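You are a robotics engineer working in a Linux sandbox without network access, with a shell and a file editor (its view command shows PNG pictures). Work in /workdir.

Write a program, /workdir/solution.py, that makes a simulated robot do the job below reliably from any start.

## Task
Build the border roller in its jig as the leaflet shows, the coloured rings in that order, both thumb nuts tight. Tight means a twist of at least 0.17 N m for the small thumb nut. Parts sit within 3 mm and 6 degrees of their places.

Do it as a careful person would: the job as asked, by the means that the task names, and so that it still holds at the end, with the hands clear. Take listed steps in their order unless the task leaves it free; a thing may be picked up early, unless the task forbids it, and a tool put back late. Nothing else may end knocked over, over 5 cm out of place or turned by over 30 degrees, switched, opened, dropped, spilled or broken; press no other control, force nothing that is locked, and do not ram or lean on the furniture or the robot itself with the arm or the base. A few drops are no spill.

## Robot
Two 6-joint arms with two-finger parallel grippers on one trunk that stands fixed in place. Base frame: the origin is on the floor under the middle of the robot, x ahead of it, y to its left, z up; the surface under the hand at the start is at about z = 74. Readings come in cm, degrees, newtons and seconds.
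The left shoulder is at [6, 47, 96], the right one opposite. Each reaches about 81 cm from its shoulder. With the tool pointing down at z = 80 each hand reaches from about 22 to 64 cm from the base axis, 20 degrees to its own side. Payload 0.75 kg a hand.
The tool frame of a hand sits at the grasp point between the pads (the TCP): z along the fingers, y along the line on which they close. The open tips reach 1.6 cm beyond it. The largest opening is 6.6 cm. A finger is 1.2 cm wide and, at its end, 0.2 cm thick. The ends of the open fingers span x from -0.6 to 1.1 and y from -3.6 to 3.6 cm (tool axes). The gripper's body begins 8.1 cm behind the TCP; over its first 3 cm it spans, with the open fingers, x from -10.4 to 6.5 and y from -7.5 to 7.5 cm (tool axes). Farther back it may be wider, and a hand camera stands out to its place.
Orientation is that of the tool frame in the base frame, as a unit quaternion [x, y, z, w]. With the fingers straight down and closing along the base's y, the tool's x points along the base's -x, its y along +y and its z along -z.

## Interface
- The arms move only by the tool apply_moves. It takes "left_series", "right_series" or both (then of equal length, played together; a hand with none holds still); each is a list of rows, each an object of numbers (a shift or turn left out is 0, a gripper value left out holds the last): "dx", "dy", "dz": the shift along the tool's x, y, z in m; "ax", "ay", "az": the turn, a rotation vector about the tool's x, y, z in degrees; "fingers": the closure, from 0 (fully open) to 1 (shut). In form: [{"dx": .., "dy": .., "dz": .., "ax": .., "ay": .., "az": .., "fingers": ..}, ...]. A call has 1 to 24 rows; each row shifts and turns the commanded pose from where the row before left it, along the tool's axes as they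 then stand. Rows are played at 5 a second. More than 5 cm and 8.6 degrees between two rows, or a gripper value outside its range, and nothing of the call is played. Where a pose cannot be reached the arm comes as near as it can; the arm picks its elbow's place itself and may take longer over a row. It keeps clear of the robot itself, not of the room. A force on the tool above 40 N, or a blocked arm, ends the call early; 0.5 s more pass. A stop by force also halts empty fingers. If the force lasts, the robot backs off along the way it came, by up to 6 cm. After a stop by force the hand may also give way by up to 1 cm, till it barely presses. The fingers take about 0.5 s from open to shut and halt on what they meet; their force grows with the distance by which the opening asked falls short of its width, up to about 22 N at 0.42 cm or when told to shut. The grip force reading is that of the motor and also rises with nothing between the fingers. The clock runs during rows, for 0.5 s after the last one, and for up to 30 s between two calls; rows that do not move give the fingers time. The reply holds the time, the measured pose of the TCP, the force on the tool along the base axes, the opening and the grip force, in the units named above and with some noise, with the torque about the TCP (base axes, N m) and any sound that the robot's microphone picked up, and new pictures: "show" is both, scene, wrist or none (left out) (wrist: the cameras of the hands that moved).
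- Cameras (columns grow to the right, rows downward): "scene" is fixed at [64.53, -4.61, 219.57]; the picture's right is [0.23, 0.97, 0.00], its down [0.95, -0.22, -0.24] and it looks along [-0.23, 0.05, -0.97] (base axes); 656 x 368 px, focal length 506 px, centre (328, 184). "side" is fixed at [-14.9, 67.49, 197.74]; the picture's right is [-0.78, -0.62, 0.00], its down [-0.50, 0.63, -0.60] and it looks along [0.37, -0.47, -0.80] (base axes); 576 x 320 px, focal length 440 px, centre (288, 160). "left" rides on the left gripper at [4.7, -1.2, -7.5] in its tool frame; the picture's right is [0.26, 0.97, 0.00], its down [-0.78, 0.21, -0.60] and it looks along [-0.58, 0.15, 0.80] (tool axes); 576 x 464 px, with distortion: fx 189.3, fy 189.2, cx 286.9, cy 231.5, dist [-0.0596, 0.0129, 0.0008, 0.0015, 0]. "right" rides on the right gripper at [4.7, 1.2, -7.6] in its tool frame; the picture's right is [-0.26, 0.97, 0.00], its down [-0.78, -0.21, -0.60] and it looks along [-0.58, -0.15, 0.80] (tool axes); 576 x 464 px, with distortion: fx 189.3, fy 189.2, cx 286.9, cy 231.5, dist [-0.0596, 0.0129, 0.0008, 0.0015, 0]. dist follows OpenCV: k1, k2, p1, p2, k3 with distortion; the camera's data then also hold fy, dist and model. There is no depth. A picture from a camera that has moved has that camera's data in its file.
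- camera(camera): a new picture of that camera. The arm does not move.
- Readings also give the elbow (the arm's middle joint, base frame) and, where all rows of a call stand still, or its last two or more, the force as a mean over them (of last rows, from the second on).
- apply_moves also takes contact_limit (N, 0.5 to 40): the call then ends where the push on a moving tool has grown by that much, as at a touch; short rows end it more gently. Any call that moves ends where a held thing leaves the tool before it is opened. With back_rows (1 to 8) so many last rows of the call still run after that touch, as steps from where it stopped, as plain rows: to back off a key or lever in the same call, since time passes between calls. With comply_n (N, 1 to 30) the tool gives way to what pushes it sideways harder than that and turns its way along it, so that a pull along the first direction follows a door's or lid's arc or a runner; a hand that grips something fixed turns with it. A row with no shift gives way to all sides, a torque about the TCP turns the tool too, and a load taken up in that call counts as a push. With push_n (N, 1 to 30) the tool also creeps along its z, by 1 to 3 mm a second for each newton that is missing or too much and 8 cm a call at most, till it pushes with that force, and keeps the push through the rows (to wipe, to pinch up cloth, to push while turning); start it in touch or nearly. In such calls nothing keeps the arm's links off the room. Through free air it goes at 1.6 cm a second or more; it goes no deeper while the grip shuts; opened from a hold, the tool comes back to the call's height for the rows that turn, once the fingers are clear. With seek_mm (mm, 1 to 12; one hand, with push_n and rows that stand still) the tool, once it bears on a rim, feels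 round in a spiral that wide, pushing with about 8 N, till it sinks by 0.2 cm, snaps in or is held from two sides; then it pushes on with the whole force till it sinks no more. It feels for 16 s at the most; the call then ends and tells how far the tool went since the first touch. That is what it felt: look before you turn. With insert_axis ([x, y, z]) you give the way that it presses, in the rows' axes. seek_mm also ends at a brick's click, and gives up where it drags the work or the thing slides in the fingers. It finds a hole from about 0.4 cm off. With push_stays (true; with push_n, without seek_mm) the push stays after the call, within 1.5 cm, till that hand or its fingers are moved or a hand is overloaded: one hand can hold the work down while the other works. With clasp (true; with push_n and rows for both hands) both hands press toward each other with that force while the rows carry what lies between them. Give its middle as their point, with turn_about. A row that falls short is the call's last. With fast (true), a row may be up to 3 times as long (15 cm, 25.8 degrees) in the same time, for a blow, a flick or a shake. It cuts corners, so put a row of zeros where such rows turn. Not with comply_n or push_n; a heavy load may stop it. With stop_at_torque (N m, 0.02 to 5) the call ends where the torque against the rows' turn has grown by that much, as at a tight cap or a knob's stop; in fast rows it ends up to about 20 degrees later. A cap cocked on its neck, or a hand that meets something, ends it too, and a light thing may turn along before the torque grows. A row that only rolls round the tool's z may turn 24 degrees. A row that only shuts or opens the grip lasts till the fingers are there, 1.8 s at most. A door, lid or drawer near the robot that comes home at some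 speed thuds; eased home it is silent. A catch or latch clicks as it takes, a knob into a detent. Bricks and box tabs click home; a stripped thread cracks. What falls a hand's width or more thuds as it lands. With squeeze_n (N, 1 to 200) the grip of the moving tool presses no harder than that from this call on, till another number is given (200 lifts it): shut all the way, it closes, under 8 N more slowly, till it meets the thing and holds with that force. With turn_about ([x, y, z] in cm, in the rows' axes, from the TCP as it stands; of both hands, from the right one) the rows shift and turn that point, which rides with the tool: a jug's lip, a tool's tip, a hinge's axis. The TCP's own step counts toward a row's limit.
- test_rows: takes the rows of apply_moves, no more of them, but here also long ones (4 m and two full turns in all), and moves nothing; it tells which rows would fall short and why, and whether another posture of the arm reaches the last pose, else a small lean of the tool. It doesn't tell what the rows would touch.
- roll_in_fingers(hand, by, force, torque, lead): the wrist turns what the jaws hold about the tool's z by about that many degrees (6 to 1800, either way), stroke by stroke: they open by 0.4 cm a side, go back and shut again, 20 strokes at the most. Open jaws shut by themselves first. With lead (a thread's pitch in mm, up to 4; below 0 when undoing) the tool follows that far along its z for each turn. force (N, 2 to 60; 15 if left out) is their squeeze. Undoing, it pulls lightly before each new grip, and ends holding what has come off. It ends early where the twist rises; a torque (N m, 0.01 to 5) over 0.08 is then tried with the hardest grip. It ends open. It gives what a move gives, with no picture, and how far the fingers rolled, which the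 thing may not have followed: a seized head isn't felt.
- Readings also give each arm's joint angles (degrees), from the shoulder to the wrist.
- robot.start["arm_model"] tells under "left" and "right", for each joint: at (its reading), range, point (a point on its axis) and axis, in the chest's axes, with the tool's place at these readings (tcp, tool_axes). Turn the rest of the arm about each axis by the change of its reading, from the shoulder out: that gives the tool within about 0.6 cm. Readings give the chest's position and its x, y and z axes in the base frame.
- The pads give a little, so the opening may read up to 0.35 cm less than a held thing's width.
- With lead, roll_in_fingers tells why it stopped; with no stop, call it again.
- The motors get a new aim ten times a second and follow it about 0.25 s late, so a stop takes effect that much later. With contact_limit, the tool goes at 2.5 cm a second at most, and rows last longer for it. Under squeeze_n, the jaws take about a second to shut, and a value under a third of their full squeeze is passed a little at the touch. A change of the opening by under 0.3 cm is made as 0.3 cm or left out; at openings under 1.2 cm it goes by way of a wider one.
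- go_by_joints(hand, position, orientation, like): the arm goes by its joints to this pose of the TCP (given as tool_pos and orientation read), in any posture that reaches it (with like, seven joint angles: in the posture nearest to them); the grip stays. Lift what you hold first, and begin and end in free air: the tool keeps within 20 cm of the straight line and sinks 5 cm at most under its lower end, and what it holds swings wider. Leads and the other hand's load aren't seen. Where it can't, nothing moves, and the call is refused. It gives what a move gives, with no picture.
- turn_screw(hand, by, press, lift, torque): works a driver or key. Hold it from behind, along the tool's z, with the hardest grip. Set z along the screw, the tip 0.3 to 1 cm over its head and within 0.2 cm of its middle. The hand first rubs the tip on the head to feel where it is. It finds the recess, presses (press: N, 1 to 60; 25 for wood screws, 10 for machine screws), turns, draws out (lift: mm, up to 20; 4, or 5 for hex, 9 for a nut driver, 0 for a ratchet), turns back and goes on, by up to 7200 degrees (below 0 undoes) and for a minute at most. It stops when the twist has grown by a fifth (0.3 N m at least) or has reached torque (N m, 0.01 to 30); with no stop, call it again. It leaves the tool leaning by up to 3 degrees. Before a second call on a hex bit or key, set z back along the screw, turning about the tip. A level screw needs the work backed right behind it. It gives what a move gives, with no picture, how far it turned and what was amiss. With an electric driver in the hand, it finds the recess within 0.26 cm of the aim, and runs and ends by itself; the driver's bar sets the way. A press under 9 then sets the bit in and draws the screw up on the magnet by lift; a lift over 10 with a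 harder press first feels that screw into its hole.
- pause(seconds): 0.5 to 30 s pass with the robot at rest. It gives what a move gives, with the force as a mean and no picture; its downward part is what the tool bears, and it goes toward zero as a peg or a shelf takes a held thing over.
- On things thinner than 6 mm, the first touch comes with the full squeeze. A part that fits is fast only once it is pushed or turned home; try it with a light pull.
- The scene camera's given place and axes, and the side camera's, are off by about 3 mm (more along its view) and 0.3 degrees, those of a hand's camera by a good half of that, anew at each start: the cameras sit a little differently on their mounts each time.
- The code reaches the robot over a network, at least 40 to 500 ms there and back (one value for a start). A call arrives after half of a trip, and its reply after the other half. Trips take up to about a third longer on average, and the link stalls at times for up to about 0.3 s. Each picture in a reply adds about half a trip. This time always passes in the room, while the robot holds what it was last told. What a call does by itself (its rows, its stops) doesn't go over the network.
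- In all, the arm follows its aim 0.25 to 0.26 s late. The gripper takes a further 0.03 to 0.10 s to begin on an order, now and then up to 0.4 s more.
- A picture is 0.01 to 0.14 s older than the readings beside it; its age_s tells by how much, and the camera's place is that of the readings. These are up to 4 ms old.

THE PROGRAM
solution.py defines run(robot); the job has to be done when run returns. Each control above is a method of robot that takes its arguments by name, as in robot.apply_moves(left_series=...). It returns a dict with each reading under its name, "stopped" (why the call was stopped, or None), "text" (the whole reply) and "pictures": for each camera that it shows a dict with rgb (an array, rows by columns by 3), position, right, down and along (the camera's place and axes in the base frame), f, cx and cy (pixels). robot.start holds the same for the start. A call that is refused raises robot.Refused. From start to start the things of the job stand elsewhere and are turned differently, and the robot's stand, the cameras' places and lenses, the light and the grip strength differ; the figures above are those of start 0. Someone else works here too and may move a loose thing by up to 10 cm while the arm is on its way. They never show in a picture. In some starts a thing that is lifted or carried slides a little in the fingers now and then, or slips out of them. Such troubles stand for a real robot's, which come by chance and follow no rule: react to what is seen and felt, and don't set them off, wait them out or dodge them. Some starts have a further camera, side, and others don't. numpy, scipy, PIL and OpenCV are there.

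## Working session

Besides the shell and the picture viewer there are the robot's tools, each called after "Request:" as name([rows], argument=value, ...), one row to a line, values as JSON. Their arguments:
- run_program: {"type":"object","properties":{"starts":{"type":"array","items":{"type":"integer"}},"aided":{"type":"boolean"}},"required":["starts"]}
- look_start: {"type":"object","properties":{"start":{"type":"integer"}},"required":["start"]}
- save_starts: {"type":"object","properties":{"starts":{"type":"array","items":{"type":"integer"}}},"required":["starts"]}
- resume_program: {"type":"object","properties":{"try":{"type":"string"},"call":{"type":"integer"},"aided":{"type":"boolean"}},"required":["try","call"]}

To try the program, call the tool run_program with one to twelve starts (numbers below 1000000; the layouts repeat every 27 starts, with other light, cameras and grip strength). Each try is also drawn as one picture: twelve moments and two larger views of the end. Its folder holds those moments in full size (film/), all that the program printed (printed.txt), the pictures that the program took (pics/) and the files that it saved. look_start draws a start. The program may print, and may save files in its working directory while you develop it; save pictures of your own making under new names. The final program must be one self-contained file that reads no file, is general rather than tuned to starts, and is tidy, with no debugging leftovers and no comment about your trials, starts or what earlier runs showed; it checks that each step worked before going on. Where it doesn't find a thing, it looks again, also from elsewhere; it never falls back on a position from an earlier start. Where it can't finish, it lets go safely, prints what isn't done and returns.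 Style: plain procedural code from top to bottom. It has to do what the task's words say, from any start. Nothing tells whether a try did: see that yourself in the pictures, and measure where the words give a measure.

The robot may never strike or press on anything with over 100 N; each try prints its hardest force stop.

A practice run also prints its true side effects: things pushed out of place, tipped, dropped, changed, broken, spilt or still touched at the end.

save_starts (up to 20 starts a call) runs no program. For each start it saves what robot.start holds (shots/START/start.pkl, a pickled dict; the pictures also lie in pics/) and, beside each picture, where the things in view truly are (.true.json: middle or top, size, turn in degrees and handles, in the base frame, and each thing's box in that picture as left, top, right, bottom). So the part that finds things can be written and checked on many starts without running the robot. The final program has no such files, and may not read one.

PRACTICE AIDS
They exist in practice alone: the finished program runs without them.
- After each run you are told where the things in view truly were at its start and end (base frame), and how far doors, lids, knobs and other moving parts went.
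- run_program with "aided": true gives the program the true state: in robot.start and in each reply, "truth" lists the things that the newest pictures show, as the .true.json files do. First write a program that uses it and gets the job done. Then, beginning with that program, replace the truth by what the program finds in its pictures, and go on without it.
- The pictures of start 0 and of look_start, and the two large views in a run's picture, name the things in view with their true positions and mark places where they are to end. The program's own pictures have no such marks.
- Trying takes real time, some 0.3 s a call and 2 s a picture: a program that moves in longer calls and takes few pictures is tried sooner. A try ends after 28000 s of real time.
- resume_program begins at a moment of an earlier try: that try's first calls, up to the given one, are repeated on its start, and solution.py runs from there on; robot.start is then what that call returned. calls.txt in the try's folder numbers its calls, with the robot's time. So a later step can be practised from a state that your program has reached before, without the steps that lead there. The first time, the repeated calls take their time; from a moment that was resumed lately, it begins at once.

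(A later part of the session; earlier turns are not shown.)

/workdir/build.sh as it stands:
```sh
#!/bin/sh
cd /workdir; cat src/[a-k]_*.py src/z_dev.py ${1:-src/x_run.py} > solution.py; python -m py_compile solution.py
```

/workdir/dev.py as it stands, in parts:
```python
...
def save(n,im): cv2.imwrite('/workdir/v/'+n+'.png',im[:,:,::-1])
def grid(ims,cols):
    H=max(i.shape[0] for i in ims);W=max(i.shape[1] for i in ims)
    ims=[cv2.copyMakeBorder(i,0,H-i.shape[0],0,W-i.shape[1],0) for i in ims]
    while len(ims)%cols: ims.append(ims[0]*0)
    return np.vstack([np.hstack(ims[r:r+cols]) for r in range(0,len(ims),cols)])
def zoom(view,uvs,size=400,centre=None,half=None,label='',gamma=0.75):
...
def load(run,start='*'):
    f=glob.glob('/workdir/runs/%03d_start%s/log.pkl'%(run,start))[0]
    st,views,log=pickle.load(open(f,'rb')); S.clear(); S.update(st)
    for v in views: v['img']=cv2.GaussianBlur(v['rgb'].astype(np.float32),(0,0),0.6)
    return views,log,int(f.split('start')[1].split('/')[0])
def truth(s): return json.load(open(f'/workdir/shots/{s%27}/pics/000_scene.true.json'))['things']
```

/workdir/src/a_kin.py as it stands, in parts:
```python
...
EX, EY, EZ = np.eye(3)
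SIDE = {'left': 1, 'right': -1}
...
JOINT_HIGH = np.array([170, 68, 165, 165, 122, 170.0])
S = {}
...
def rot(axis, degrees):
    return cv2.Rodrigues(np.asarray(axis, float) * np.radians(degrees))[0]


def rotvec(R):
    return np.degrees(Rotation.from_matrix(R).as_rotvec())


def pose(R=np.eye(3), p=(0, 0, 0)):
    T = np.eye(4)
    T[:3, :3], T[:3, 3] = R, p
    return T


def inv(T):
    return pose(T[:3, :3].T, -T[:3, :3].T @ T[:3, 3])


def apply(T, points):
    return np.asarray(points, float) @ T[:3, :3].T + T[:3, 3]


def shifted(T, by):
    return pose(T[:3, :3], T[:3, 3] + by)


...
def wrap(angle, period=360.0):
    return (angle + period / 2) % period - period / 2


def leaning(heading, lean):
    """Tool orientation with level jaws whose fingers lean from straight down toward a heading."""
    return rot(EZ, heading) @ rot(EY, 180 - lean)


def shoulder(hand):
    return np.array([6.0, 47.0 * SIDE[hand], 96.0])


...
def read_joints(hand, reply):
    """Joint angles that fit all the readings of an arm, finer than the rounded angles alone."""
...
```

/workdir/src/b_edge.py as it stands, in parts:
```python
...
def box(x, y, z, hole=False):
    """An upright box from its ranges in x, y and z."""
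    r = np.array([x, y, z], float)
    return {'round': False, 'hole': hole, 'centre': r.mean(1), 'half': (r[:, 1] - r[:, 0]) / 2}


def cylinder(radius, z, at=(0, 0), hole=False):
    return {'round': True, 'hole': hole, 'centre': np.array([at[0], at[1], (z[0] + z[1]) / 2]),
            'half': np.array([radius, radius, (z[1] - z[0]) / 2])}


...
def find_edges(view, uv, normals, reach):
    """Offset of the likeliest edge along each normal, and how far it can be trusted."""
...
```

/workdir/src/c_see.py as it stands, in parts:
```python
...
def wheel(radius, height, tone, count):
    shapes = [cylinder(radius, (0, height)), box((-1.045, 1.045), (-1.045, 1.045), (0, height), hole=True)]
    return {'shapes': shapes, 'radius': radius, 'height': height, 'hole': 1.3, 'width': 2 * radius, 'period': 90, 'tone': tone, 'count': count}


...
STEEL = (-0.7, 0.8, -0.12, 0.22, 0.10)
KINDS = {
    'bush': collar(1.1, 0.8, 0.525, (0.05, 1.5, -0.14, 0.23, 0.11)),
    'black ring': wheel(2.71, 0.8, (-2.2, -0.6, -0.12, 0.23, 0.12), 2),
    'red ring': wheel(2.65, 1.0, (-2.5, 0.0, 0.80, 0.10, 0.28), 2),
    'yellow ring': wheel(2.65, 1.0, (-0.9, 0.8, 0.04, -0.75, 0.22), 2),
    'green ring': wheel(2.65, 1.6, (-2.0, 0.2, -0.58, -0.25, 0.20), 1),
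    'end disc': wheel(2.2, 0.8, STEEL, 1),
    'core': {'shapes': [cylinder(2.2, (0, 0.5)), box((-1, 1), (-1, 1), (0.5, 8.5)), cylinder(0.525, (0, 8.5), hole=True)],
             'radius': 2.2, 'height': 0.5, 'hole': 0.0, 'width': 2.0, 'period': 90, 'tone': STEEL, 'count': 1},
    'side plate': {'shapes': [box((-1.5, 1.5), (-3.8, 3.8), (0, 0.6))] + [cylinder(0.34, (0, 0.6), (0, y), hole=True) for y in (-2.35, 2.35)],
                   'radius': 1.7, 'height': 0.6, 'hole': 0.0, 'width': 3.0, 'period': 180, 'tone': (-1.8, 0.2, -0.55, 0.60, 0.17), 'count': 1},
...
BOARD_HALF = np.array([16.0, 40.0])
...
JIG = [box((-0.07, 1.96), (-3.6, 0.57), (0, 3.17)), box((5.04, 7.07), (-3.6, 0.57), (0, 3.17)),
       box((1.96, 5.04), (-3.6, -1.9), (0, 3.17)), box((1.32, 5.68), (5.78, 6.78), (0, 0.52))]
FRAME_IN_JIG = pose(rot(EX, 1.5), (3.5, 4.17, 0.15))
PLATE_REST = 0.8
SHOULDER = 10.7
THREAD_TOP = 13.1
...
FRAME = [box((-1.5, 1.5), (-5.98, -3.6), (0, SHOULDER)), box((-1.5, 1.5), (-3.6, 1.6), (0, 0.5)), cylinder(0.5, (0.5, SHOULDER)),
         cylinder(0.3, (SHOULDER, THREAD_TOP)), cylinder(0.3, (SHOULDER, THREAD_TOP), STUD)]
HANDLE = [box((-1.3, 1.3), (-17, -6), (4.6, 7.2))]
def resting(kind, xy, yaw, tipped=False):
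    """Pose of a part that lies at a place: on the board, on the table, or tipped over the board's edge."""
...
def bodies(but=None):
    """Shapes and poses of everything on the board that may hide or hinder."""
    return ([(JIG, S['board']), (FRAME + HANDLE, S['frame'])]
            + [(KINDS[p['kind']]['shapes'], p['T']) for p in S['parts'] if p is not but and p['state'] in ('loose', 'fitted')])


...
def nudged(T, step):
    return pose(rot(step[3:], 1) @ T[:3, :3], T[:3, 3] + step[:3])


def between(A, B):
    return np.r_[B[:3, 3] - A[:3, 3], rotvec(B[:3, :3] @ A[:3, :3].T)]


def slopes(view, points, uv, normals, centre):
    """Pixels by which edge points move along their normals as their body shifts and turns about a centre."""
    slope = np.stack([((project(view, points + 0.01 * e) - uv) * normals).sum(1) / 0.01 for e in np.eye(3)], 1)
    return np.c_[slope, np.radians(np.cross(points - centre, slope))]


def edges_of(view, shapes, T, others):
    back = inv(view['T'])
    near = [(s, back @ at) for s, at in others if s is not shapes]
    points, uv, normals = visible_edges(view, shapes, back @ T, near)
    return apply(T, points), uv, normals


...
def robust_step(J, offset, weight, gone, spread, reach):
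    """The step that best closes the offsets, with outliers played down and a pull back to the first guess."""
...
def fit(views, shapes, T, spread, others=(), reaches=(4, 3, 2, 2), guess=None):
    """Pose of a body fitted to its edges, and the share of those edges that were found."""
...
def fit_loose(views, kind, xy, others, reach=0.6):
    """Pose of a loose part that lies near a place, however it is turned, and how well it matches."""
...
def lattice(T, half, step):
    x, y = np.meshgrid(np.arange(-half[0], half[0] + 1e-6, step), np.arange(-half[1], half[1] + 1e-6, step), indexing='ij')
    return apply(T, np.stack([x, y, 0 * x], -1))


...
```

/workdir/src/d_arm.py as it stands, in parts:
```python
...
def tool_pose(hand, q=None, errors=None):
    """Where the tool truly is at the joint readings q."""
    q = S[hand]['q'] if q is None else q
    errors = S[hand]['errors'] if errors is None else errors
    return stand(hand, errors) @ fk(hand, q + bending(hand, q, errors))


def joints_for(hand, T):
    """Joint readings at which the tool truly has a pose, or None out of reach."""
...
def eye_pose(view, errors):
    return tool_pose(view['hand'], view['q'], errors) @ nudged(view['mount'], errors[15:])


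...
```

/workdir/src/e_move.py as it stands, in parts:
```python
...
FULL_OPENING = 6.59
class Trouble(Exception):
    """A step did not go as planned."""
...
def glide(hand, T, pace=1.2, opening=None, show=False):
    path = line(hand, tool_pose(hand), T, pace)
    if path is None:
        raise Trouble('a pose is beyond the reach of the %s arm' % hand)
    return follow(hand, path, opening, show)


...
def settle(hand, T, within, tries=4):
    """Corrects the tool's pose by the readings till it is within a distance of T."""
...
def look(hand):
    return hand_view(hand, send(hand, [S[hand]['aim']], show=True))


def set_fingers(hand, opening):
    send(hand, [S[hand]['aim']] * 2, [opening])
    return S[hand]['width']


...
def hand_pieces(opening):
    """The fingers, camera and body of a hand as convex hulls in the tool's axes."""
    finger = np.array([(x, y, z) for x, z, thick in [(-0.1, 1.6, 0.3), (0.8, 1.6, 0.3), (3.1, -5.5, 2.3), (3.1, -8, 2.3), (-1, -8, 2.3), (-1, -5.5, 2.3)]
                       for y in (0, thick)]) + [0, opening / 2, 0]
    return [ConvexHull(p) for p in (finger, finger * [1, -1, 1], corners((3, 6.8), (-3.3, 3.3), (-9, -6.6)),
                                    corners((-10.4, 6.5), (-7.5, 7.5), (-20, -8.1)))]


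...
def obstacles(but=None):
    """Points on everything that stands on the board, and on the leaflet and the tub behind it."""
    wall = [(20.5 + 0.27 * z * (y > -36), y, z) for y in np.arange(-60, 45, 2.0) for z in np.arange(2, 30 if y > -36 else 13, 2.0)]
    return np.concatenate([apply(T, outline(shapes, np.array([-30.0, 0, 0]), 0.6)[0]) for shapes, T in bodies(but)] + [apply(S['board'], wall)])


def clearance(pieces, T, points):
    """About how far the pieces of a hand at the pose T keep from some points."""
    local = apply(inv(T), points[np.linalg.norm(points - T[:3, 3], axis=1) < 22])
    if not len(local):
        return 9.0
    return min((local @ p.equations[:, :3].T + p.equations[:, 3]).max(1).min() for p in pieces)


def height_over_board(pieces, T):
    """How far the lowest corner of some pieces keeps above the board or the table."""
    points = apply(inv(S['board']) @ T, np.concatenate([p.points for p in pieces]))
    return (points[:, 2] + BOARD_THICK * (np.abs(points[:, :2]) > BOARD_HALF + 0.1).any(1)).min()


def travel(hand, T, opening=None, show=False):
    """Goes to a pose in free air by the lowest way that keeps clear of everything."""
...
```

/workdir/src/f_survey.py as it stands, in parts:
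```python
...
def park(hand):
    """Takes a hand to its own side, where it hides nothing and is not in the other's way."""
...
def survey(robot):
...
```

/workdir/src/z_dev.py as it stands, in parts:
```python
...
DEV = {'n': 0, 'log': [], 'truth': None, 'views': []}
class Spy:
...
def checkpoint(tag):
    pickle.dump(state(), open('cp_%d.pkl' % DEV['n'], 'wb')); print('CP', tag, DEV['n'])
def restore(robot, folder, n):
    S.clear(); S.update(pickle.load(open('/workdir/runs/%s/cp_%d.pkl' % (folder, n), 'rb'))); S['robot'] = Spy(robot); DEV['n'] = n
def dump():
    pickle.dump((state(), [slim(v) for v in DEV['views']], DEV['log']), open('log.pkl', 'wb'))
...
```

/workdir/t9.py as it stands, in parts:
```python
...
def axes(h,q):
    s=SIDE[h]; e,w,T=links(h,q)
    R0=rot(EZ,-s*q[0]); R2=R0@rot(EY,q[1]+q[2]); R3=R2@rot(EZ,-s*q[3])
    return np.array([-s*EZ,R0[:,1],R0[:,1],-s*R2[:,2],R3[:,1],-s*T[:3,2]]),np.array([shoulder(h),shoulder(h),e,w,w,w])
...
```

```bash
cd /workdir; python - <<'EOF'
s=open('src/c_see.py').read()
s=s.replace("    'end disc': wheel(2.2, 0.8, STEEL, 1),\n","").replace("    'side plate': {","    'end disc': wheel(2.2, 0.8, STEEL, 1),\n    'side plate': {")
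open('src/c_see.py','w').write(s)
EOF
cat > src/g_handle.py <<'EOF'

# ---------------------------------------------------------------- choosing how to take a part

TIP_HEIGHT = {'core': 4.0, 'nut': 0.45, 'green ring': 0.3, 'side plate': 0.1}


def grasp(kind, heading, lean):
    """The tool's pose in a part's axes, with the pads on its middle and the tips just above its foot."""
    R = leaning(heading, lean)
    pad = np.array([0.35 + 0.3 * min(lean / 25, 1), 0, 1.6])
    lowest = (R @ ([0.8, 0, 1.6] - pad))[2]
    return pose(R, (TIP_HEIGHT.get(kind, 0.15) - lowest) * EZ - R @ pad)


def wide(kind):
    return min(KINDS[kind]['width'] + 1.6, FULL_OPENING)


def ease(hand, T):
    """From 1 for an easy posture down to 0 at a joint's limit, the full stretch or a straight wrist."""
    q = joints_for(hand, T)
    if q is None:
        return -1.0
    return min((q[2] - 26) / 14, (q[4] - 10) / 14, (140 - abs(q[3])) / 70, (165 - abs(q[5])) / 40, *(JOINT_HIGH - q)[[1, 2, 4]] / 12, 1.0) - (abs(q[3]) + abs(q[5])) / 900


def rate(hand, T, rise, pieces, points):
    """How easy and how clear a pose and the way straight up from it are."""
    merit = min(ease(hand, T), ease(hand, shifted(T, rise * EZ)))
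    if merit > 0:
        merit = min(merit, min(clearance(pieces, shifted(T, h * EZ), points) for h in np.linspace(0, rise, 3)) / 0.7)
    return merit if height_over_board(pieces, T) > 0 else -1.0


def grasps(hand, part, leans):
    """The grasps that a hand can use on a part, each with its merit."""
    kind = part['kind']
    headings = {'core': (0, 90, 180, 270), 'side plate': (90, 270)}.get(kind, range(0, 360, 6))
    pieces, points = hand_pieces(wide(kind)), obstacles(part)
    rated = [(rate(hand, part['T'] @ G, 5, pieces, points), G) for lean in leans for G in (grasp(kind, h, lean) for h in headings)]
    return [(merit, G) for merit, G in rated if merit > 0]


def turns(kind, G):
    """The turns about its axis with which a part may go into its place."""
    if KINDS[kind]['period'] and kind != 'core':
        return np.arange(0, 360, KINDS[kind]['period'])
    return np.arange(-90, 91, 10) - np.degrees(np.arctan2(G[1, 1], G[0, 1])) + 90


def best_turn(hand, part, G, seat):
    """Merit and pose of the best way in which a part, held by a grasp, can be let down to its seat."""
    kind = part['kind']
    pieces, points = hand_pieces(KINDS[kind]['width'] + 0.8), obstacles(part)
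    low = max(release_height(kind, seat, G) - seat[2, 3], 0)
    rise = apply(S['frame'], [0, 0, THREAD_TOP])[2] + 0.8 - seat[2, 3] - low
    options = [seat @ pose(rot(EZ, turn)) for turn in turns(kind, G)]
    return max(((rate(hand, shifted(T, low * EZ) @ G, rise, pieces, points), T) for T in options), key=lambda o: o[0])


def release_height(kind, seat, G):
    """How low a part can be carried before the hand's body comes too near the top of the axle."""
    return apply(S['frame'], [0, 0, THREAD_TOP])[2] - G[2, 3] - 7.0 / -G[2, 2]


def plan_fitting(parts, seat):
    """The best part, hand and grasp to bring one of some like parts straight to a seat, with its merit."""
    best = (0.0, None, None, None)
    for part in parts:
        for hand in SIDE:
            options = grasps(hand, part, (30, 40) if part['kind'] in ('side plate', 'nut') else (30,))
            for merit, G in sorted(options, key=lambda o: -o[0]):
                if merit > best[0]:
                    merit = min(merit, best_turn(hand, part, G, seat)[0]) - (G[2, 2] > -0.8) * 0.15
                    best = max(best, (merit, part, hand, G), key=lambda b: b[0])
    return best


def free_spot(hand, part, G):
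    """A pose on the board, clear of all else, where this hand can put a part and the left one take it well."""
    kind, points = part['kind'], obstacles(part)
    pieces, best = hand_pieces(wide(kind)), (0.0, None)
    for spot in lattice(S['board'], BOARD_HALF - 4, 2.0).reshape(-1, 3):
        gap = np.linalg.norm(points[:, :2] - spot[:2], axis=1).min() - max(KINDS[kind]['radius'], 3.8 * (kind == 'side plate'))
        bound = min(gap / 2.5, 1.0) - np.linalg.norm(spot - S['frame'][:3, 3]) / 100
        if bound > best[0]:
            toward = {h: np.degrees(np.arctan2(*(spot - shoulder(h))[1::-1])) for h in SIDE}
            own = toward[hand] - np.degrees(np.arctan2(G[1, 1], G[0, 1])) + 90
            T = pose(rot(EZ, own), spot)
            again = shifted(grasp(kind, toward['left'], 30), spot)
            merit = min(bound, rate(hand, T @ G, 5, pieces, points), rate('left', again, 5, pieces, points))
            best = max(best, (merit, T), key=lambda b: b[0])
    if best[1] is None:
        raise Trouble('no free spot for the ' + kind)
    return best[1]


# ---------------------------------------------------------------- taking and putting down

def like_before(T, before, period):
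    """The pose T turned about its own axis, as far as that changes nothing, to be nearest to an earlier one."""
    x = T[:3, :3].T @ before[:3, 0]
    turn = np.degrees(np.arctan2(x[1], x[0]))
    return T @ pose(rot(EZ, turn - wrap(turn, period) if period else turn))


def see_again(part, view, reach):
    """Measures a loose part anew where it was last seen and tells whether it is there."""
    info = KINDS[part['kind']]
    T, match = fit_loose([view], part['kind'], part['T'][:2, 3], bodies(part), reach)
    if match > 0.3:
        part['T'] = like_before(T, part['T'], info['period'])
    return match > 0.3


def see_held(hand, view, others=()):
    """Measures how the part sits in the fingers."""
    arm, tool = S[hand], tool_pose(hand, view['q'])
    kind = arm['part']['kind']
    shapes, T = KINDS[kind]['shapes'], tool @ arm['grip']
    T, match = fit([view], shapes, T, (0.15, 0.15, 0.15, 2, 2, 2), others, (4, 3, 2, 2))
    arm['grip'], arm['part']['T'] = inv(tool) @ T, T
    return match


def use(hand):
    """Sends the other hand out of the way before this one works."""
    other = 'left' if hand == 'right' else 'right'
    if abs(tool_pose(other)[1, 3]) < 45:
        park(other)


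def take(hand, part, G):
    """Grips a part and lifts it a little."""
    kind, arm = part['kind'], S[hand]
    use(hand)
    view = travel(hand, shifted(part['T'] @ G, (5.5 if kind == 'core' else 4.5) * EZ), wide(kind), show=True)
    if not see_again(part, view, 0.8):
        raise Trouble('the %s is not where it was' % kind)
    hover = KINDS[kind]['height'] + 0.9
    if not see_again(part, glide(hand, shifted(part['T'] @ G, hover * EZ), show=True), 0.4):
        raise Trouble('the %s is not where it was' % kind)
    goal = part['T'] @ G
    settle(hand, shifted(goal, hover * EZ), 0.25, 2)
    glide(hand, shifted(goal, 0.25 * EZ), 0.5)
    settle(hand, goal, 0.1)
    grip = inv(tool_pose(hand)) @ part['T']
    width = set_fingers(hand, 0)
    if not -0.5 < width - KINDS[kind]['width'] < 0.3:
        raise Trouble('the fingers missed the ' + kind)
    grip[1, 3] = 0
    arm.update(part=part, grip=grip)
    part['state'] = 'held'
    view = glide(hand, shifted(tool_pose(hand), 3 * EZ), show=True)
    print('took', kind, hand, width, 'match', see_held(hand, view), between(inv(G), arm['grip']))


def put_down(hand, T):
    """Sets the held part down on the board, lets go and looks where it lies."""
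    arm = S[hand]
    part = arm['part']
    see_held(hand, travel(hand, shifted(T, 2.5 * EZ) @ inv(arm['grip']), show=True))
    goal = T @ inv(arm['grip'])
    glide(hand, shifted(goal, 0.3 * EZ), 0.6)
    settle(hand, goal, 0.12, 2)
    set_fingers(hand, wide(part['kind']))
    part.update(state='loose', T=tool_pose(hand) @ arm['grip'])
    arm['part'] = None
    if not see_again(part, glide(hand, shifted(tool_pose(hand), 5 * EZ), show=True), 0.6):
        raise Trouble('the %s is not where it was put' % part['kind'])


def fetch(kind, seat):
    """Gets a part of a kind into a hand that can bring it to a seat, by way of a free spot if need be."""
    parts = [p for p in S['parts'] if p['kind'] == kind and p['state'] == 'loose']
    merit, part, hand, G = plan_fitting(parts, seat)
    print('plan', kind, merit, hand)
    if merit < 0.45:
        options = [(m - 0.4 * (1 + (p['T'] @ g)[2, 2]), p, h, g) for p in parts for h in SIDE for m, g in grasps(h, p, (0, 15, 30, 42))]
        if not options:
            raise Trouble('the %s is out of reach' % kind)
        _, part, hand, G = max(options, key=lambda o: o[0])
        spot = free_spot(hand, part, G)
        take(hand, part, G)
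        put_down(hand, spot)
        merit, part, hand, G = plan_fitting([part], seat)
        print('plan', kind, merit, hand)
        if part is None:
            raise Trouble('no hand can bring the %s to its place' % kind)
    take(hand, part, G)
    return hand
EOF
cat > t14.py <<'EOF'
exec(open('dev.py').read())
# offline planning check on all layouts using the truth
def setup(s):
    tr=truth(s); b=[t for t in tr if 'board' in t['name']][0]['centre']
    S.clear(); S.update(board=pose(p=[b[0],b[1],74.9]),parts=[]); S['frame']=S['board']@FRAME_IN_JIG
    for h in SIDE: S[h]={'errors':np.zeros(21),'part':None}
    for t in tr:
        k=[k for k in KINDS if all(w in t['name'] for w in k.split())]
        if not k: continue
        k=k[0]; T=resting(k,t['centre'][:2],t['yaw']+90*(k=='side plate'),t['tilt']>3)
        if k=='side plate': T[2,3]+=PLATE_REST
        S['parts'].append(dict(kind=k,T=T,state='loose'))
ORDER=['bush','core','black ring','red ring','yellow ring','green ring','yellow ring','red ring','black ring','end disc','bush','side plate','nut','nut']
ZS=[.5,1.3,1.8,2.6,3.6,4.6,6.2,7.2,8.2,9.0,9.8,10.7,11.3,11.3]
if __name__=='__main__':
 for s in map(int,sys.argv[1:]):
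    setup(s); o=[]; t0=time.time(); yaw=0
    for i,(k,z) in enumerate(zip(ORDER,ZS)):
        seat=S['frame']@pose(rot(EZ,yaw if 2<=i<=9 else 0),(0,{11:-2.375,13:-4.75}.get(i,0),z))
        parts=[p for p in S['parts'] if p['kind']==k and p['state']=='loose']
        m,part,hand,G=plan_fitting(parts,seat); txt=''
        if m<0.45:
            op=[(m-0.4*(1+(p['T']@g)[2,2]),p,h,g) for p in parts for h in SIDE for m,g in grasps(h,p,(0,15,30,42))]
            if not op: o.append(k[:3]+' UNREACH'); parts[0]['state']='gone'; continue
            m1,part,hand,G=max(op,key=lambda o:o[0]); part['T']=free_spot(hand,part,G); txt='%s%.1f>'%(hand[0],m1)
            m,p2,hand,G=plan_fitting([part],seat)
            if p2 is None: o.append(k[:3]+txt+'FAIL'); part['state']='gone'; continue
        part['T']=best_turn(hand,part,G,seat)[1]; part['state']='fitted'
        if i==1: yaw=np.degrees(np.arctan2(part['T'][1,0],part['T'][0,0]))
        o.append('%s %s%s%.1f'%(k[:3],txt,hand[0].upper(),m))
    print(s,int(time.time()-t0),'s',', '.join(o))
EOF
python t14.py 0 4 9 15 17 23
```

```text
Traceback (most recent call last):
  File "/workdir/t14.py", line 25, in <module>
    m1,part,hand,G=max(op,key=lambda o:o[0]); part['T']=free_spot(hand,part,G); txt='%s%.1f>'%(hand[0],m1)
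                                                        ~~~~~~~~~^^^^^^^^^^^^^
  File "/workdir/src/g_handle.py", line 94, in free_spot
    raise Trouble('no free spot for the ' + kind)
Trouble: no free spot for the black ring
```

```bash
cd /workdir; cat > t15.py <<'EOF'
exec(open('t14.py').read().split("if __name__")[0])
setup(0)
parts=[p for p in S['parts'] if p['kind']=='black ring']
for p in parts:
  for h in SIDE:
    for l in (0,15,30,42):
        g=grasps(h,p,(l,)); print(p['T'][:2,3],h,l,len(g),max([m for m,_ in g],default=0))
for x in (26,30,34,38,42,46):
    spot=np.array([6+x*.7,47-x*.7,74.9]); print(x,[ (round(ease('left',shifted(grasp('black ring',-45+d,30),spot)),1)) for d in (0,20,40,60)],joints_for('left',shifted(grasp('black ring',-45+20,30),spot)))
EOF
python t15.py
```

```text
[37.7 40. ] left 0 53 0.9993978636072257
[37.7 40. ] left 15 49 0.8628246691510429
[37.7 40. ] left 30 38 0.5448659611350057
[37.7 40. ] left 42 24 0.17729764034580778
[37.7 40. ] right 0 0 0
[37.7 40. ] right 15 0 0
[37.7 40. ] right 30 0 0
[37.7 40. ] right 42 0 0
[52.2 -4.3] left 0 0 0
[52.2 -4.3] left 15 0 0
[52.2 -4.3] left 30 0 0
[52.2 -4.3] left 42 0 0
[52.2 -4.3] right 0 0 0
[52.2 -4.3] right 15 2 0.1500814784265498
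[52.2 -4.3] right 30 4 0.5459541648111103
[52.2 -4.3] right 42 4 0.6477612546172431
26 [-1.0, -1.0, -0.1, 0.1] None
30 [-1.0, -0.2, 0.2, 0.4] [  54.88   15.25  151.75 -132.4    19.72  160.59]
34 [-1.0, -0.0, 0.5, 0.6] [  53.28   18.1   143.81 -122.28   16.27  148.33]
38 [-1.0, 0.0, 0.7, 0.8] [  52.12   21.4   135.58 -107.29   13.81  131.7 ]
42 [-1.0, -0.0, 0.8, 0.8] [ 51.25  25.06 127.01 -87.56  12.79 110.62]
46 [-1.0, 0.1, 0.8, 0.8] [ 50.56  29.07 117.99 -66.85  13.57  88.76]
```

```bash
cd /workdir; python - <<'EOF'
s=open('src/g_handle.py').read()
a=s.index("    for spot in lattice(S['board'], BOARD_HALF - 4, 2.0)"); b=s.index("    if best[1] is None:\n        raise Trouble('no free spot")
s=s[:a]+"""    for spot in lattice(S['board'], BOARD_HALF - 4, 2.0).reshape(-1, 3):
        gap = np.linalg.norm(points[:, :2] - spot[:2], axis=1).min() - max(KINDS[kind]['radius'], 3.8 * (kind == 'side plate'))
        bound = min(gap / 2.5, 1.0) - np.linalg.norm(spot - S['frame'][:3, 3]) / 100
        if bound > best[0]:
            bound = min(bound, np.median([rate('left', shifted(grasp(kind, azimuth('left', spot) + d, 30), spot), 5, pieces, points) for d in (-30, 0, 30)]))
        for d in (0, -20, 20, -40, 40):
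            if bound > best[0]:
                T = pose(rot(EZ, azimuth(hand, spot) + d - heading_of(G)), spot)
                best = max(best, (min(bound, rate(hand, T @ G, 5, pieces, points)), T), key=lambda b: b[0])
"""+s[b:]
s=s.replace("np.arange(-90, 91, 10) - np.degrees(np.arctan2(G[1, 1], G[0, 1])) + 90","np.arange(-90, 91, 10) - heading_of(G)")
s=s.replace("def wide(kind):","""def heading_of(T):
    return np.degrees(np.arctan2(-T[0, 1], T[1, 1]))


def azimuth(hand, place):
    return np.degrees(np.arctan2(place[1] - shoulder(hand)[1], place[0] - shoulder(hand)[0]))


def wide(kind):""")
open('src/g_handle.py','w').write(s)
EOF
python t14.py 0 4 9 15 17 23
```

```text
0 14 s bus L0.9, cor L0.9, bla L0.5, red L0.8, yel L0.6, gre r1.0>L0.6, yel L0.6, red R0.6, bla r0.5>R0.7, end r0.8>L0.3, bus L0.6, sid R0.8, nut L0.7, nut R0.7
4 16 s bus L0.7, cor L0.5, bla L0.8, red L0.7, yel L0.6, gre r1.0>L0.6, yel L0.6, red r1.0>L0.6, bla r1.0>L0.7, end r1.0>L0.3, bus r0.7>L0.5, sidr0.8>FAIL, nut R0.7, nut r-0.1>R0.8
9 12 s bus L0.9, cor L0.9, bla L0.8, red L0.8, yel L0.6, gre r1.0>L0.6, yel l0.9>L0.6, red L0.6, bla r1.0>L0.7, end r1.0>L0.3, bus L0.5, sid R0.6, nut R0.6, nut UNREACH
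15 9 s bus R0.9, cor L0.9, bla L0.8, red L0.9, yel L0.6, gre r1.0>L0.6, yel L0.6, red R0.6, bla R0.7, end r0.9>L0.3, bus R0.5, sid R0.8, nut R0.7, nut R0.7
17 11 s bus L0.8, cor L1.0, bla L0.8, red L0.9, yel L0.6, gre r1.0>L0.6, yel L0.6, red L0.6, bla R0.7, end r0.8>L0.3, bus R0.5, sid R0.8, nut R0.7, nut r0.1>L0.7
23 16 s bus L0.9, cor L0.9, bla L0.8, red L0.8, yel L0.6, gre r0.9>L0.6, yel L0.5, red L0.6, bla r1.0>L0.7, end r1.0>L0.3, bus L0.5, sid R0.6, nut L0.7, nut L0.7
```

```bash
cd /workdir; cat > src/h_fit.py <<'EOF'

# ---------------------------------------------------------------- putting parts on the axle

def see_work(hand, view):
    """Measures the frame and the held part in one picture; gives the part's pose in the frame's axes."""
    arm = S[hand]
    held = [(KINDS[arm['part']['kind']]['shapes'], tool_pose(hand, view['q']) @ arm['grip'])]
    before = S['frame']
    S['frame'], match = fit([view], FRAME, before, (0.3, 0.3, 0.3, 1, 1, 1), bodies() + held, (5, 3, 2, 2))
    for part in S['parts']:
        if part['state'] == 'fitted':
            part['T'] = S['frame'] @ inv(before) @ part['T']
    held_match = see_held(hand, view, bodies())
    at = inv(S['frame']) @ arm['part']['T']
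    print('  n', DEV['n'], 'at', at[:3, 3], rotvec(at[:3, :3]), 'match %.2f %.2f' % (match, held_match), 'frame', between(S['board'] @ FRAME_IN_JIG, S['frame']))
    return at
EOF
sed -i 's/    low = max(release_height(kind, seat, G) - seat\[2, 3\], 0)/    low = max(release_height(kind, seat, G) - seat[2, 3], 0.5)/' src/g_handle.py
cat > src/x_run.py <<'EOF'
def run(robot):
    try:
        survey(Spy(robot))
        checkpoint('survey')
        seat = S['frame'] @ pose(p=(0, 0, 0.5))
        hand = fetch('bush', seat)
        checkpoint('took')
        arm = S[hand]
        T = best_turn(hand, arm['part'], inv(arm['grip']), seat)[1]
        local = inv(S['frame']) @ T
        at = lambda z: S['frame'] @ pose(local[:3, :3], (0, 0, z)) @ inv(arm['grip'])
        see_work(hand, travel(hand, at(THREAD_TOP + 1.5), show=True))
        for z in (THREAD_TOP + 0.5, THREAD_TOP + 0.5, SHOULDER + 1.2, SHOULDER + 0.4):
            glide(hand, at(z), 0.5)
            settle(hand, at(z), 0.06)
            see_work(hand, look(hand))
        checkpoint('hover')
    finally:
        dump()
EOF
./build.sh
```

```text
(no output)
```

Request:
run_program(starts=[6])

```text
start 6: the program ran to its end; ended at 127 s after 49 calls; force stops 0; side effects: br bush1 is still touched; picture: runs/011_start6/film.png
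truly, at the start (base frame, cm): white bush middle [33.8, 5.0, 75.3], turned -169.0 degrees; square core middle [57.6, 11.3, 79.1], turned -177.0 degrees; black bar ring middle [46.8, 34.2, 75.3], turned -174.0 degrees; red dot ring middle [48.4, -20.5, 75.4], turned -13.0 degrees; yellow diamond ring middle [30.7, 21.4, 75.4], turned 145.0 degrees; green leaf ring middle [35.1, -38.7, 75.7], turned 67.0 degrees; yellow diamond ring middle [57.4, 23.2, 75.4], turned -62.0 degrees; red dot ring middle [44.5, 12.5, 75.4], turned -25.0 degrees; black bar ring middle [34.2, -14.0, 75.3], turned 143.0 degrees; end disc middle [44.2, -34.3, 75.3], turned 133.0 degrees; white bush middle [34.2, -1.9, 75.3], turned -163.0 degrees; blue side plate middle [55.5, -26.5, 76.0], turned -90.0 degrees; small thumb nut middle [59.0, -14.1, 75.6], turned 48.0 degrees; small thumb nut middle [55.9, -19.2, 75.6], turned 88.0 degrees; blue roller frame middle [49.5, -4.6, 81.4], turned -90.0 degrees; roller work board middle [46.0, -1.0, 76.0], turned -90.0 degrees
truly, at the end (base frame, cm): white bush middle [33.8, 5.0, 75.3], turned -169.0 degrees; square core middle [57.6, 11.3, 79.1], turned -177.0 degrees; black bar ring middle [46.8, 34.2, 75.3], turned -174.0 degrees; red dot ring middle [48.4, -20.5, 75.4], turned -13.0 degrees; yellow diamond ring middle [30.7, 21.4, 75.4], turned 145.0 degrees; green leaf ring middle [35.1, -38.7, 75.7], turned 67.0 degrees; yellow diamond ring middle [57.4, 23.2, 75.4], turned -62.0 degrees; red dot ring middle [44.5, 12.5, 75.4], turned -25.0 degrees; black bar ring middle [34.2, -14.0, 75.3], turned 143.0 degrees; end disc middle [44.2, -34.3, 75.3], turned 133.0 degrees; white bush middle [49.4, 2.8, 86.5], turned -178.0 degrees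; blue side plate middle [55.5, -26.5, 76.0], turned -90.0 degrees; small thumb nut middle [59.0, -14.1, 75.6], turned 48.0 degrees; small thumb nut middle [55.9, -19.2, 75.6], turned 88.0 degrees; blue roller frame middle [49.5, -4.6, 81.4], turned -90.0 degrees; roller work board middle [46.0, -1.0, 76.0], turned -90.0 degrees
CP survey 21
plan bush 0.8991033121264963 left
took bush left 2.07 match 0.7294653973190042 [ 0.06  0.01  0.06  0.5  -0.12 -0.17]
CP took 28
  n 29 at [-0.01  0.12 15.48] [  0.87   0.58 -13.99] match 0.62 0.70 frame [-0.02  0.05  0.04 -0.02  0.05  0.21]
  n 34 at [-0.07  0.09 13.5 ] [ -0.21  -0.43 -14.03] match 0.67 0.70 frame [-0.04  0.08  0.12  0.37  0.45  0.22]
  n 37 at [-0.01  0.04 14.07] [  0.65   0.56 -13.29] match 0.76 0.73 frame [ 0.13 -0.07 -0.28 -0.13 -0.11 -0.42]
  n 43 at [ 0.19 -0.1  11.64] [ -0.61   0.34 -14.59] match 0.60 0.67 frame [ 0.03  0.05 -0.01  0.24  0.26 -0.01]
  n 49 at [-0.1  -0.06 11.02] [  0.38  -0.59 -14.27] match 0.56 0.67 frame [-0.04  0.07  0.    0.37  0.55  0.21]
CP hover 49
```

```bash
cd /workdir; cat > sv.py <<'EOF'
exec(open('dev.py').read())
# sv.py run start size half n...
V,log,s=load(int(sys.argv[1]),sys.argv[2]); size,half=int(sys.argv[3]),int(sys.argv[4])
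ims=[]
for n in sys.argv[5:]:
    for v in V:
        if v['n']==int(n): ims.append(zoom(v,[],size,np.array([287,205.]),half,n))
save('a',grid(ims,min(len(ims),1600//size)))
EOF
python sv.py 11 6 400 90 23 24 28 29 34 37 43 49; python - <<'EOF'
exec(open('/workdir/dev.py').read())
V,log,s=load(11)
for n,name,kw,r in log[21:]:
    print(n,len(kw.get('left_series',[])),r['left_tool_pos'],read_joints('left',r),r['left_force'])
print(log[-1][3]['text'])
EOF
```

```text
22 24 [33.6, -2.07, 81.09] [ 65.49  37.52  89.04 -29.31  29.02  50.5 ] [-3.0, 6.6, 2.0]
23 2 [33.62, -2.13, 81.08] [ 65.48  37.65  88.86 -29.3   29.02  50.5 ] [-3.0, 5.1, 2.5]
24 6 [33.5, -1.89, 78.4] [ 65.37  40.41  89.7  -31.99  25.9   53.71] [0.1, 0.8, 1.4]
25 4 [33.65, -1.91, 77.01] [ 65.35  42.4   89.08 -33.89  25.12  55.92] [-2.1, 6.5, 3.6]
26 1 [33.65, -1.94, 76.79] [ 65.39  42.71  88.98 -34.29  25.    56.32] [-2.6, 6.1, 3.2]
27 2 [33.8, -2.06, 76.86] [ 65.36  42.76  88.93 -35.21  24.64  57.41] [-1.9, 3.8, 2.6]
28 6 [33.78, -2.04, 79.89] [ 65.39  39.06  88.94 -31.1   27.9   53.02] [2.9, -6.5, -3.8]
29 17 [49.28, 2.8, 92.67] [45.26 36.63 65.87  1.42 47.82 -7.3 ] [-7.5, 7.0, -1.0]
30 5 [49.21, 2.77, 90.67] [45.22 37.21 69.04  2.01 43.28 -7.9 ] [0.9, -1.1, 1.8]
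31 2 [49.36, 2.75, 90.72] [45.17 37.3  68.91  1.89 43.02 -7.61] [-2.8, 3.6, 0.3]
32 2 [49.32, 2.78, 90.73] [45.12 37.22 68.99  2.12 43.1  -7.81] [7.3, -8.3, -1.8]
33 1 [49.31, 2.79, 90.74] [45.13 37.17 69.04  2.08 43.09 -7.8 ] [6.7, -7.7, -1.8]
34 1 [49.31, 2.8, 90.75] [45.13 37.16 69.05  2.08 43.1  -7.8 ] [5.8, -7.1, -1.8]
35 2 [49.41, 2.71, 90.76] [45.11 37.76 67.76  2.08 44.38 -7.91] [-7.4, 6.6, -0.7]
36 2 [49.43, 2.69, 90.89] [45.13 37.74 67.55  1.99 44.58 -7.6 ] [4.1, -3.5, -2.6]
37 1 [49.44, 2.68, 90.93] [45.11 37.71 67.52  2.02 44.59 -7.61] [3.0, -2.7, -2.6]
38 6 [49.47, 2.8, 88.7] [44.85 38.6  70.73  3.03 39.61 -9.4 ] [0.7, -1.0, 2.6]
39 1 [49.47, 2.81, 88.67] [44.85 38.62 70.75  3.03 39.61 -9.4 ] [0.6, -0.3, 2.5]
40 2 [49.43, 2.83, 88.65] [44.84 38.62 70.73  3.11 39.79 -9.5 ] [3.6, -3.2, -3.9]
41 2 [49.5, 2.76, 88.9] [44.84 38.55 70.41  3.1  40.   -9.61] [-0.9, 0.4, -3.4]
42 2 [49.55, 2.71, 88.8] [44.85 38.69 70.4   3.1  39.7  -9.48] [-3.5, 3.1, 0.9]
43 1 [49.55, 2.7, 88.79] [44.85 38.7  70.4   3.1  39.69 -9.5 ] [-3.7, 3.7, 0.4]
44 3 [49.3, 2.9, 87.95] [45.2  38.8  71.82  1.61 38.41 -7.89] [2.6, -3.0, 1.7]
45 2 [49.3, 2.94, 88.07] [45.23 38.72 71.65  1.32 38.82 -7.69] [2.1, -1.9, -3.2]
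46 1 [49.39, 2.76, 88.45] [45.31 38.67 71.12  1.16 39.02 -7.5 ] [2.4, -2.0, -2.6]
47 2 [49.3, 2.68, 88.26] [45.41 38.71 71.46  1.29 38.52 -7.48] [-1.3, 1.0, 1.3]
48 2 [49.25, 2.77, 88.19] [45.39 38.75 71.42  1.24 38.85 -7.57] [3.0, -3.7, -2.4]
49 1 [49.25, 2.77, 88.22] [45.4  38.71 71.44  1.2  38.84 -7.56] [3.1, -4.5, -3.5]
clock: 126.9
left_tool_pos: [49.25, 2.77, 88.22]
left_orientation: [0.423, 0.866, -0.095, 0.25]
left_force: [3.1, -4.5, -3.5]
left_mean force: [3.46, -3.62, -2.66]
left_wrist_torque: [-0.14, -0.11, 0.02]
left_width: 2.07
left_gripper_force: 33.0
left_joint angles: [45.4, 38.8, 0.0, 71.4, 1.2, 38.8, -7.6]
left_elbow: [22.4, 30.3, 115.69]
right_tool_pos: [33.22, -51.85, 101.11]
right_orientation: [-0.079, 0.99, 0.037, 0.107]
right_force: [0.9, -0.1, 0.3]
right_mean force: [0.58, -0.02, -0.39]
right_wrist_torque: [0.03, 0.03, 0.02]
right_width: 6.6
right_gripper_force: 0.1
right_joint angles: [-16.0, -21.5, 0.0, 122.1, 8.8, 69.5, -27.6]
right_elbow: [0.81, -45.51, 126.1]
left joints allow a turn about the tool's z of: [160.0, -180.0]
chest position: [-0.01, -0.01, 96.0]
chest axes: [[1.0, 0.0, 0.0], [0.0, 1.0, 0.0], [0.0, 0.0, 1.0]]
```

View /workdir/v/a.png

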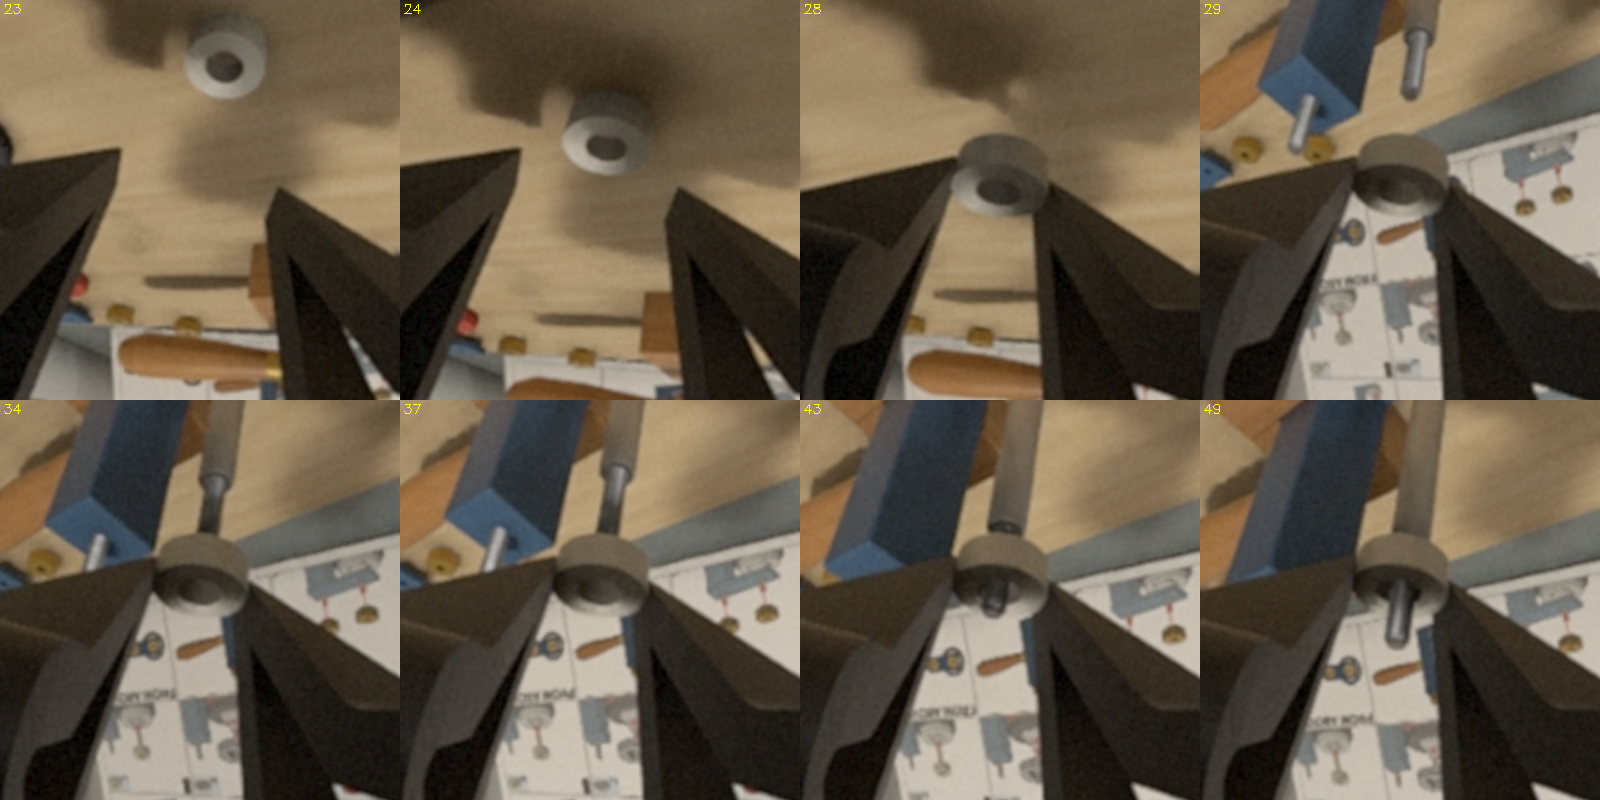

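```bash
cd /workdir; cat > dims.py <<'EOF'
exec(open('dev.py').read())
def fitdims(build,x0,groups,names,slack=(0.04,0.1),fixed=(),body=(.2,.2,.1,1,1,2),sp=0.2,reaches=(4,3,2,2,2,2)):
    """groups: list of (T0,[(view,others)]) ; each group has own pose, each view own slack"""
    x0=np.array(x0,float); x=x0.copy(); n=len(x)
    Ts=[g[0] for g in groups]; items=[(gi,v,o) for gi,g in enumerate(groups) for v,o in g[1]]
    sl=np.zeros((len(items),6)); N=n+6*len(Ts)+6*len(items)
    spread=np.r_[[1e-4 if i in fixed else sp for i in range(n)],list(body)*len(Ts),([slack[0]]*3+[slack[1]]*3)*len(items)]
    for reach in reaches:
        sh=build(x); rows=[]
        for k,(gi,v,o) in enumerate(items):
            T=nudged(Ts[gi],sl[k]); W,uv,nr=edges_of(v,sh,T,o)
            if len(uv)<4: continue
            P=apply(inv(T),W); off,w=find_edges(v,uv,nr,reach); J=slopes(v,W,uv,nr,T[:3,3])
            def dist(s):
                r=(P-s['centre'])/s['half']
                if s['round']: return np.abs(np.hypot(r[:,0],r[:,1])-1)+np.maximum(np.abs(r[:,2])-1,0)
                a=np.sort(np.abs(r),1); return np.abs(a[:,2]-1)+np.abs(a[:,1]-1)
            own=np.argmin([dist(s) for s in sh],0)
            C=lambda sh:np.array([s['centre'] for s in sh])[own]; H=lambda sh:np.array([s['half'] for s in sh])[own]
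            rel=(P-C(sh))/H(sh); row=np.zeros((len(P),N))
            for i in range(n):
                s2=build(x+0.01*np.eye(n)[i]); row[:,i]=(((C(s2)+rel*H(s2)-P)@T[:3,:3].T)*J[:,:3]).sum(1)/0.01
            row[:,n+6*gi:][:,:6]=J; row[:,n+6*(len(Ts)+k):][:,:6]=J
            rows.append((row,off,w))
        J,off,w=map(np.concatenate,zip(*rows))
        gone=np.concatenate([x-x0]+[between(g[0],T) for g,T in zip(groups,Ts)]+list(sl))
        st=robust_step(J,off,w,gone,spread,reach); x+=st[:n]
        Ts=[nudged(T,s) for T,s in zip(Ts,st[n:].reshape(-1,6))]; sl+=st[n:].reshape(-1,6)[len(Ts):]
    r=off-J@st; cov=np.linalg.inv(J.T*(4*w/(1+(r/.5)**2))@J+np.diag(1/spread**2))
    print({a:(round(float(b),3),round(float(c),3)) for a,b,c in zip(names,x,np.sqrt(np.diag(cov)))},'match',round((w*np.exp(-.5*(r/.6)**2)).mean(),3))
    return x,[(v,edges_of(v,build(x),nudged(Ts[gi],sl[k]),o)[1]) for k,(gi,v,o) in enumerate(items)],Ts
frame=lambda x:[box((-x[0],x[0]),(x[1],x[2]),(0,x[3])),box((-x[0],x[0]),(x[2],x[4]),(0,x[5])),cylinder(x[6],(x[5],x[10])),cylinder(x[7],(x[10],x[8])),cylinder(x[7],(x[3],x[8]),(0,x[9]))]
FN=['hx','p0','p1','H','end','base','rod','thr','top','stud','sh']
EOF
cat > t16.py <<'EOF'
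exec(open('dims.py').read())
G=[]
for run,s in ((11,6),(10,4),(10,15)):
    V,log,_=load(run,s); F=S['board']@FRAME_IN_JIG; L=[]
    for v in V:
        if np.linalg.norm(v['T'][:3,3]-apply(F,[0,0,8]))<24:
            o=[(JIG,S['board']),(HANDLE,F)]
            if run==11 and v['n']>21:
                v['T']=eye_pose(v,S[v['hand']]['errors'])
                if v['n']>27: o.append(([cylinder(1.25,(-.15,.95))],tool_pose('left',v['q'])@S['left']['grip']))
            L.append((v,o))
    print(len(L)); G.append((F,L))
x,out,Ts=fitdims(frame,[1.5,-5.98,-3.6,10.7,1.6,.5,.5,.3,13.1,-4.75,10.7],G,FN,(0.05,0.15),reaches=(4,3,3,2,2,2,2,2,2,2))
for g,T in zip(G,Ts): print(between(g[0],T))
save('a',grid([zoom(v,uv,530,label=v['n']) for v,uv in out if v['n'] in (29,37,43)],3))
EOF
python t16.py
```

```text
9
1
1
{'hx': (1.534, 0.004), 'p0': (-5.994, 0.018), 'p1': (-3.685, 0.01), 'H': (10.404, 0.03), 'end': (1.615, 0.006), 'base': (0.061, 0.012), 'rod': (0.503, 0.002), 'thr': (0.278, 0.003), 'top': (12.718, 0.035), 'stud': (-4.976, 0.017), 'sh': (10.55, 0.034)} match 0.764
[ 0.07 -0.    0.18  0.39  0.56 -0.03]
[ 0.1  -0.06  0.03  0.26  0.65  0.08]
[ 0.08 -0.03  0.09  0.31  0.56  0.18]
```

View /workdir/v/a.png

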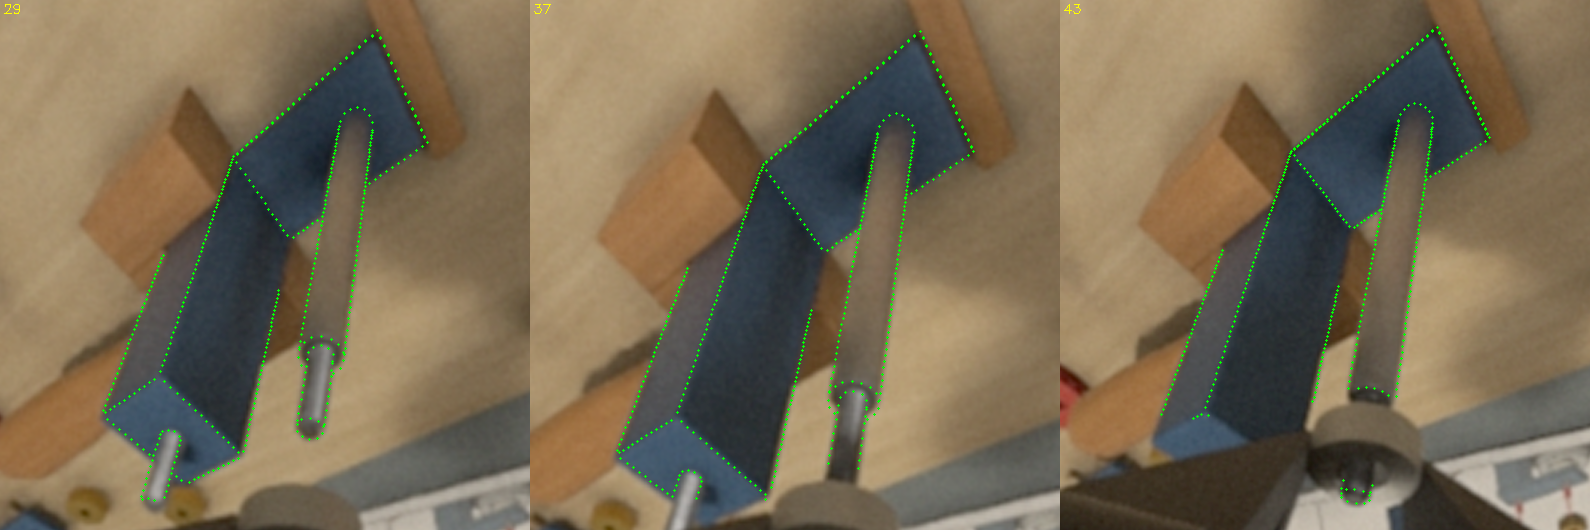

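```bash
cd /workdir; cat > src/x_run.py <<'EOF'
def run(robot):
    restore(robot, '010_start15', 21)
    try:
        def shot(hand, T, tag):
            if ease(hand, T) < 0.1: return print('skip', tag)
            pieces = hand_pieces(6.6)
            if clearance(pieces, T, obstacles()) < 0.8 or height_over_board(pieces, T) < 1.2: return print('tight', tag)
            try: travel(hand, T, 6.59, show=True)['tag'] = tag
            except Trouble as e: print(tag, e)
        for hand, heads in (('left', (-5, -45, -88)), ('right', (5, 45, 85))):
            use(hand)
            for h in heads:
                for back, z, lean in ((6, 11, 35), (3, 16, 30), (0, 17, 12)):
                    c = apply(S['frame'], [0, -2.3, z]) - back * rot(EZ, h)[:, 0] - (2.3 * SIDE[hand] * -EY if abs(h) > 60 else 0)
                    shot(hand, pose(leaning(h, lean), c), 'frame')
        plate = [p for p in S['parts'] if p['kind'] == 'side plate'][0]['T']
        for h, lean, ahead in ((0, 0, 3), (45, 0, 3), (90, 0, 3), (85, 25, 0), (10, 25, 0), (-40, 0, 3)):
            shot('right', pose(leaning(h, lean), plate[:3, 3] + [0, 0, 4.5] + ahead * rot(EZ, h)[:, 0]), 'plate')
    finally:
        dump()
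EOF
./build.sh
```

```text
(no output)
```

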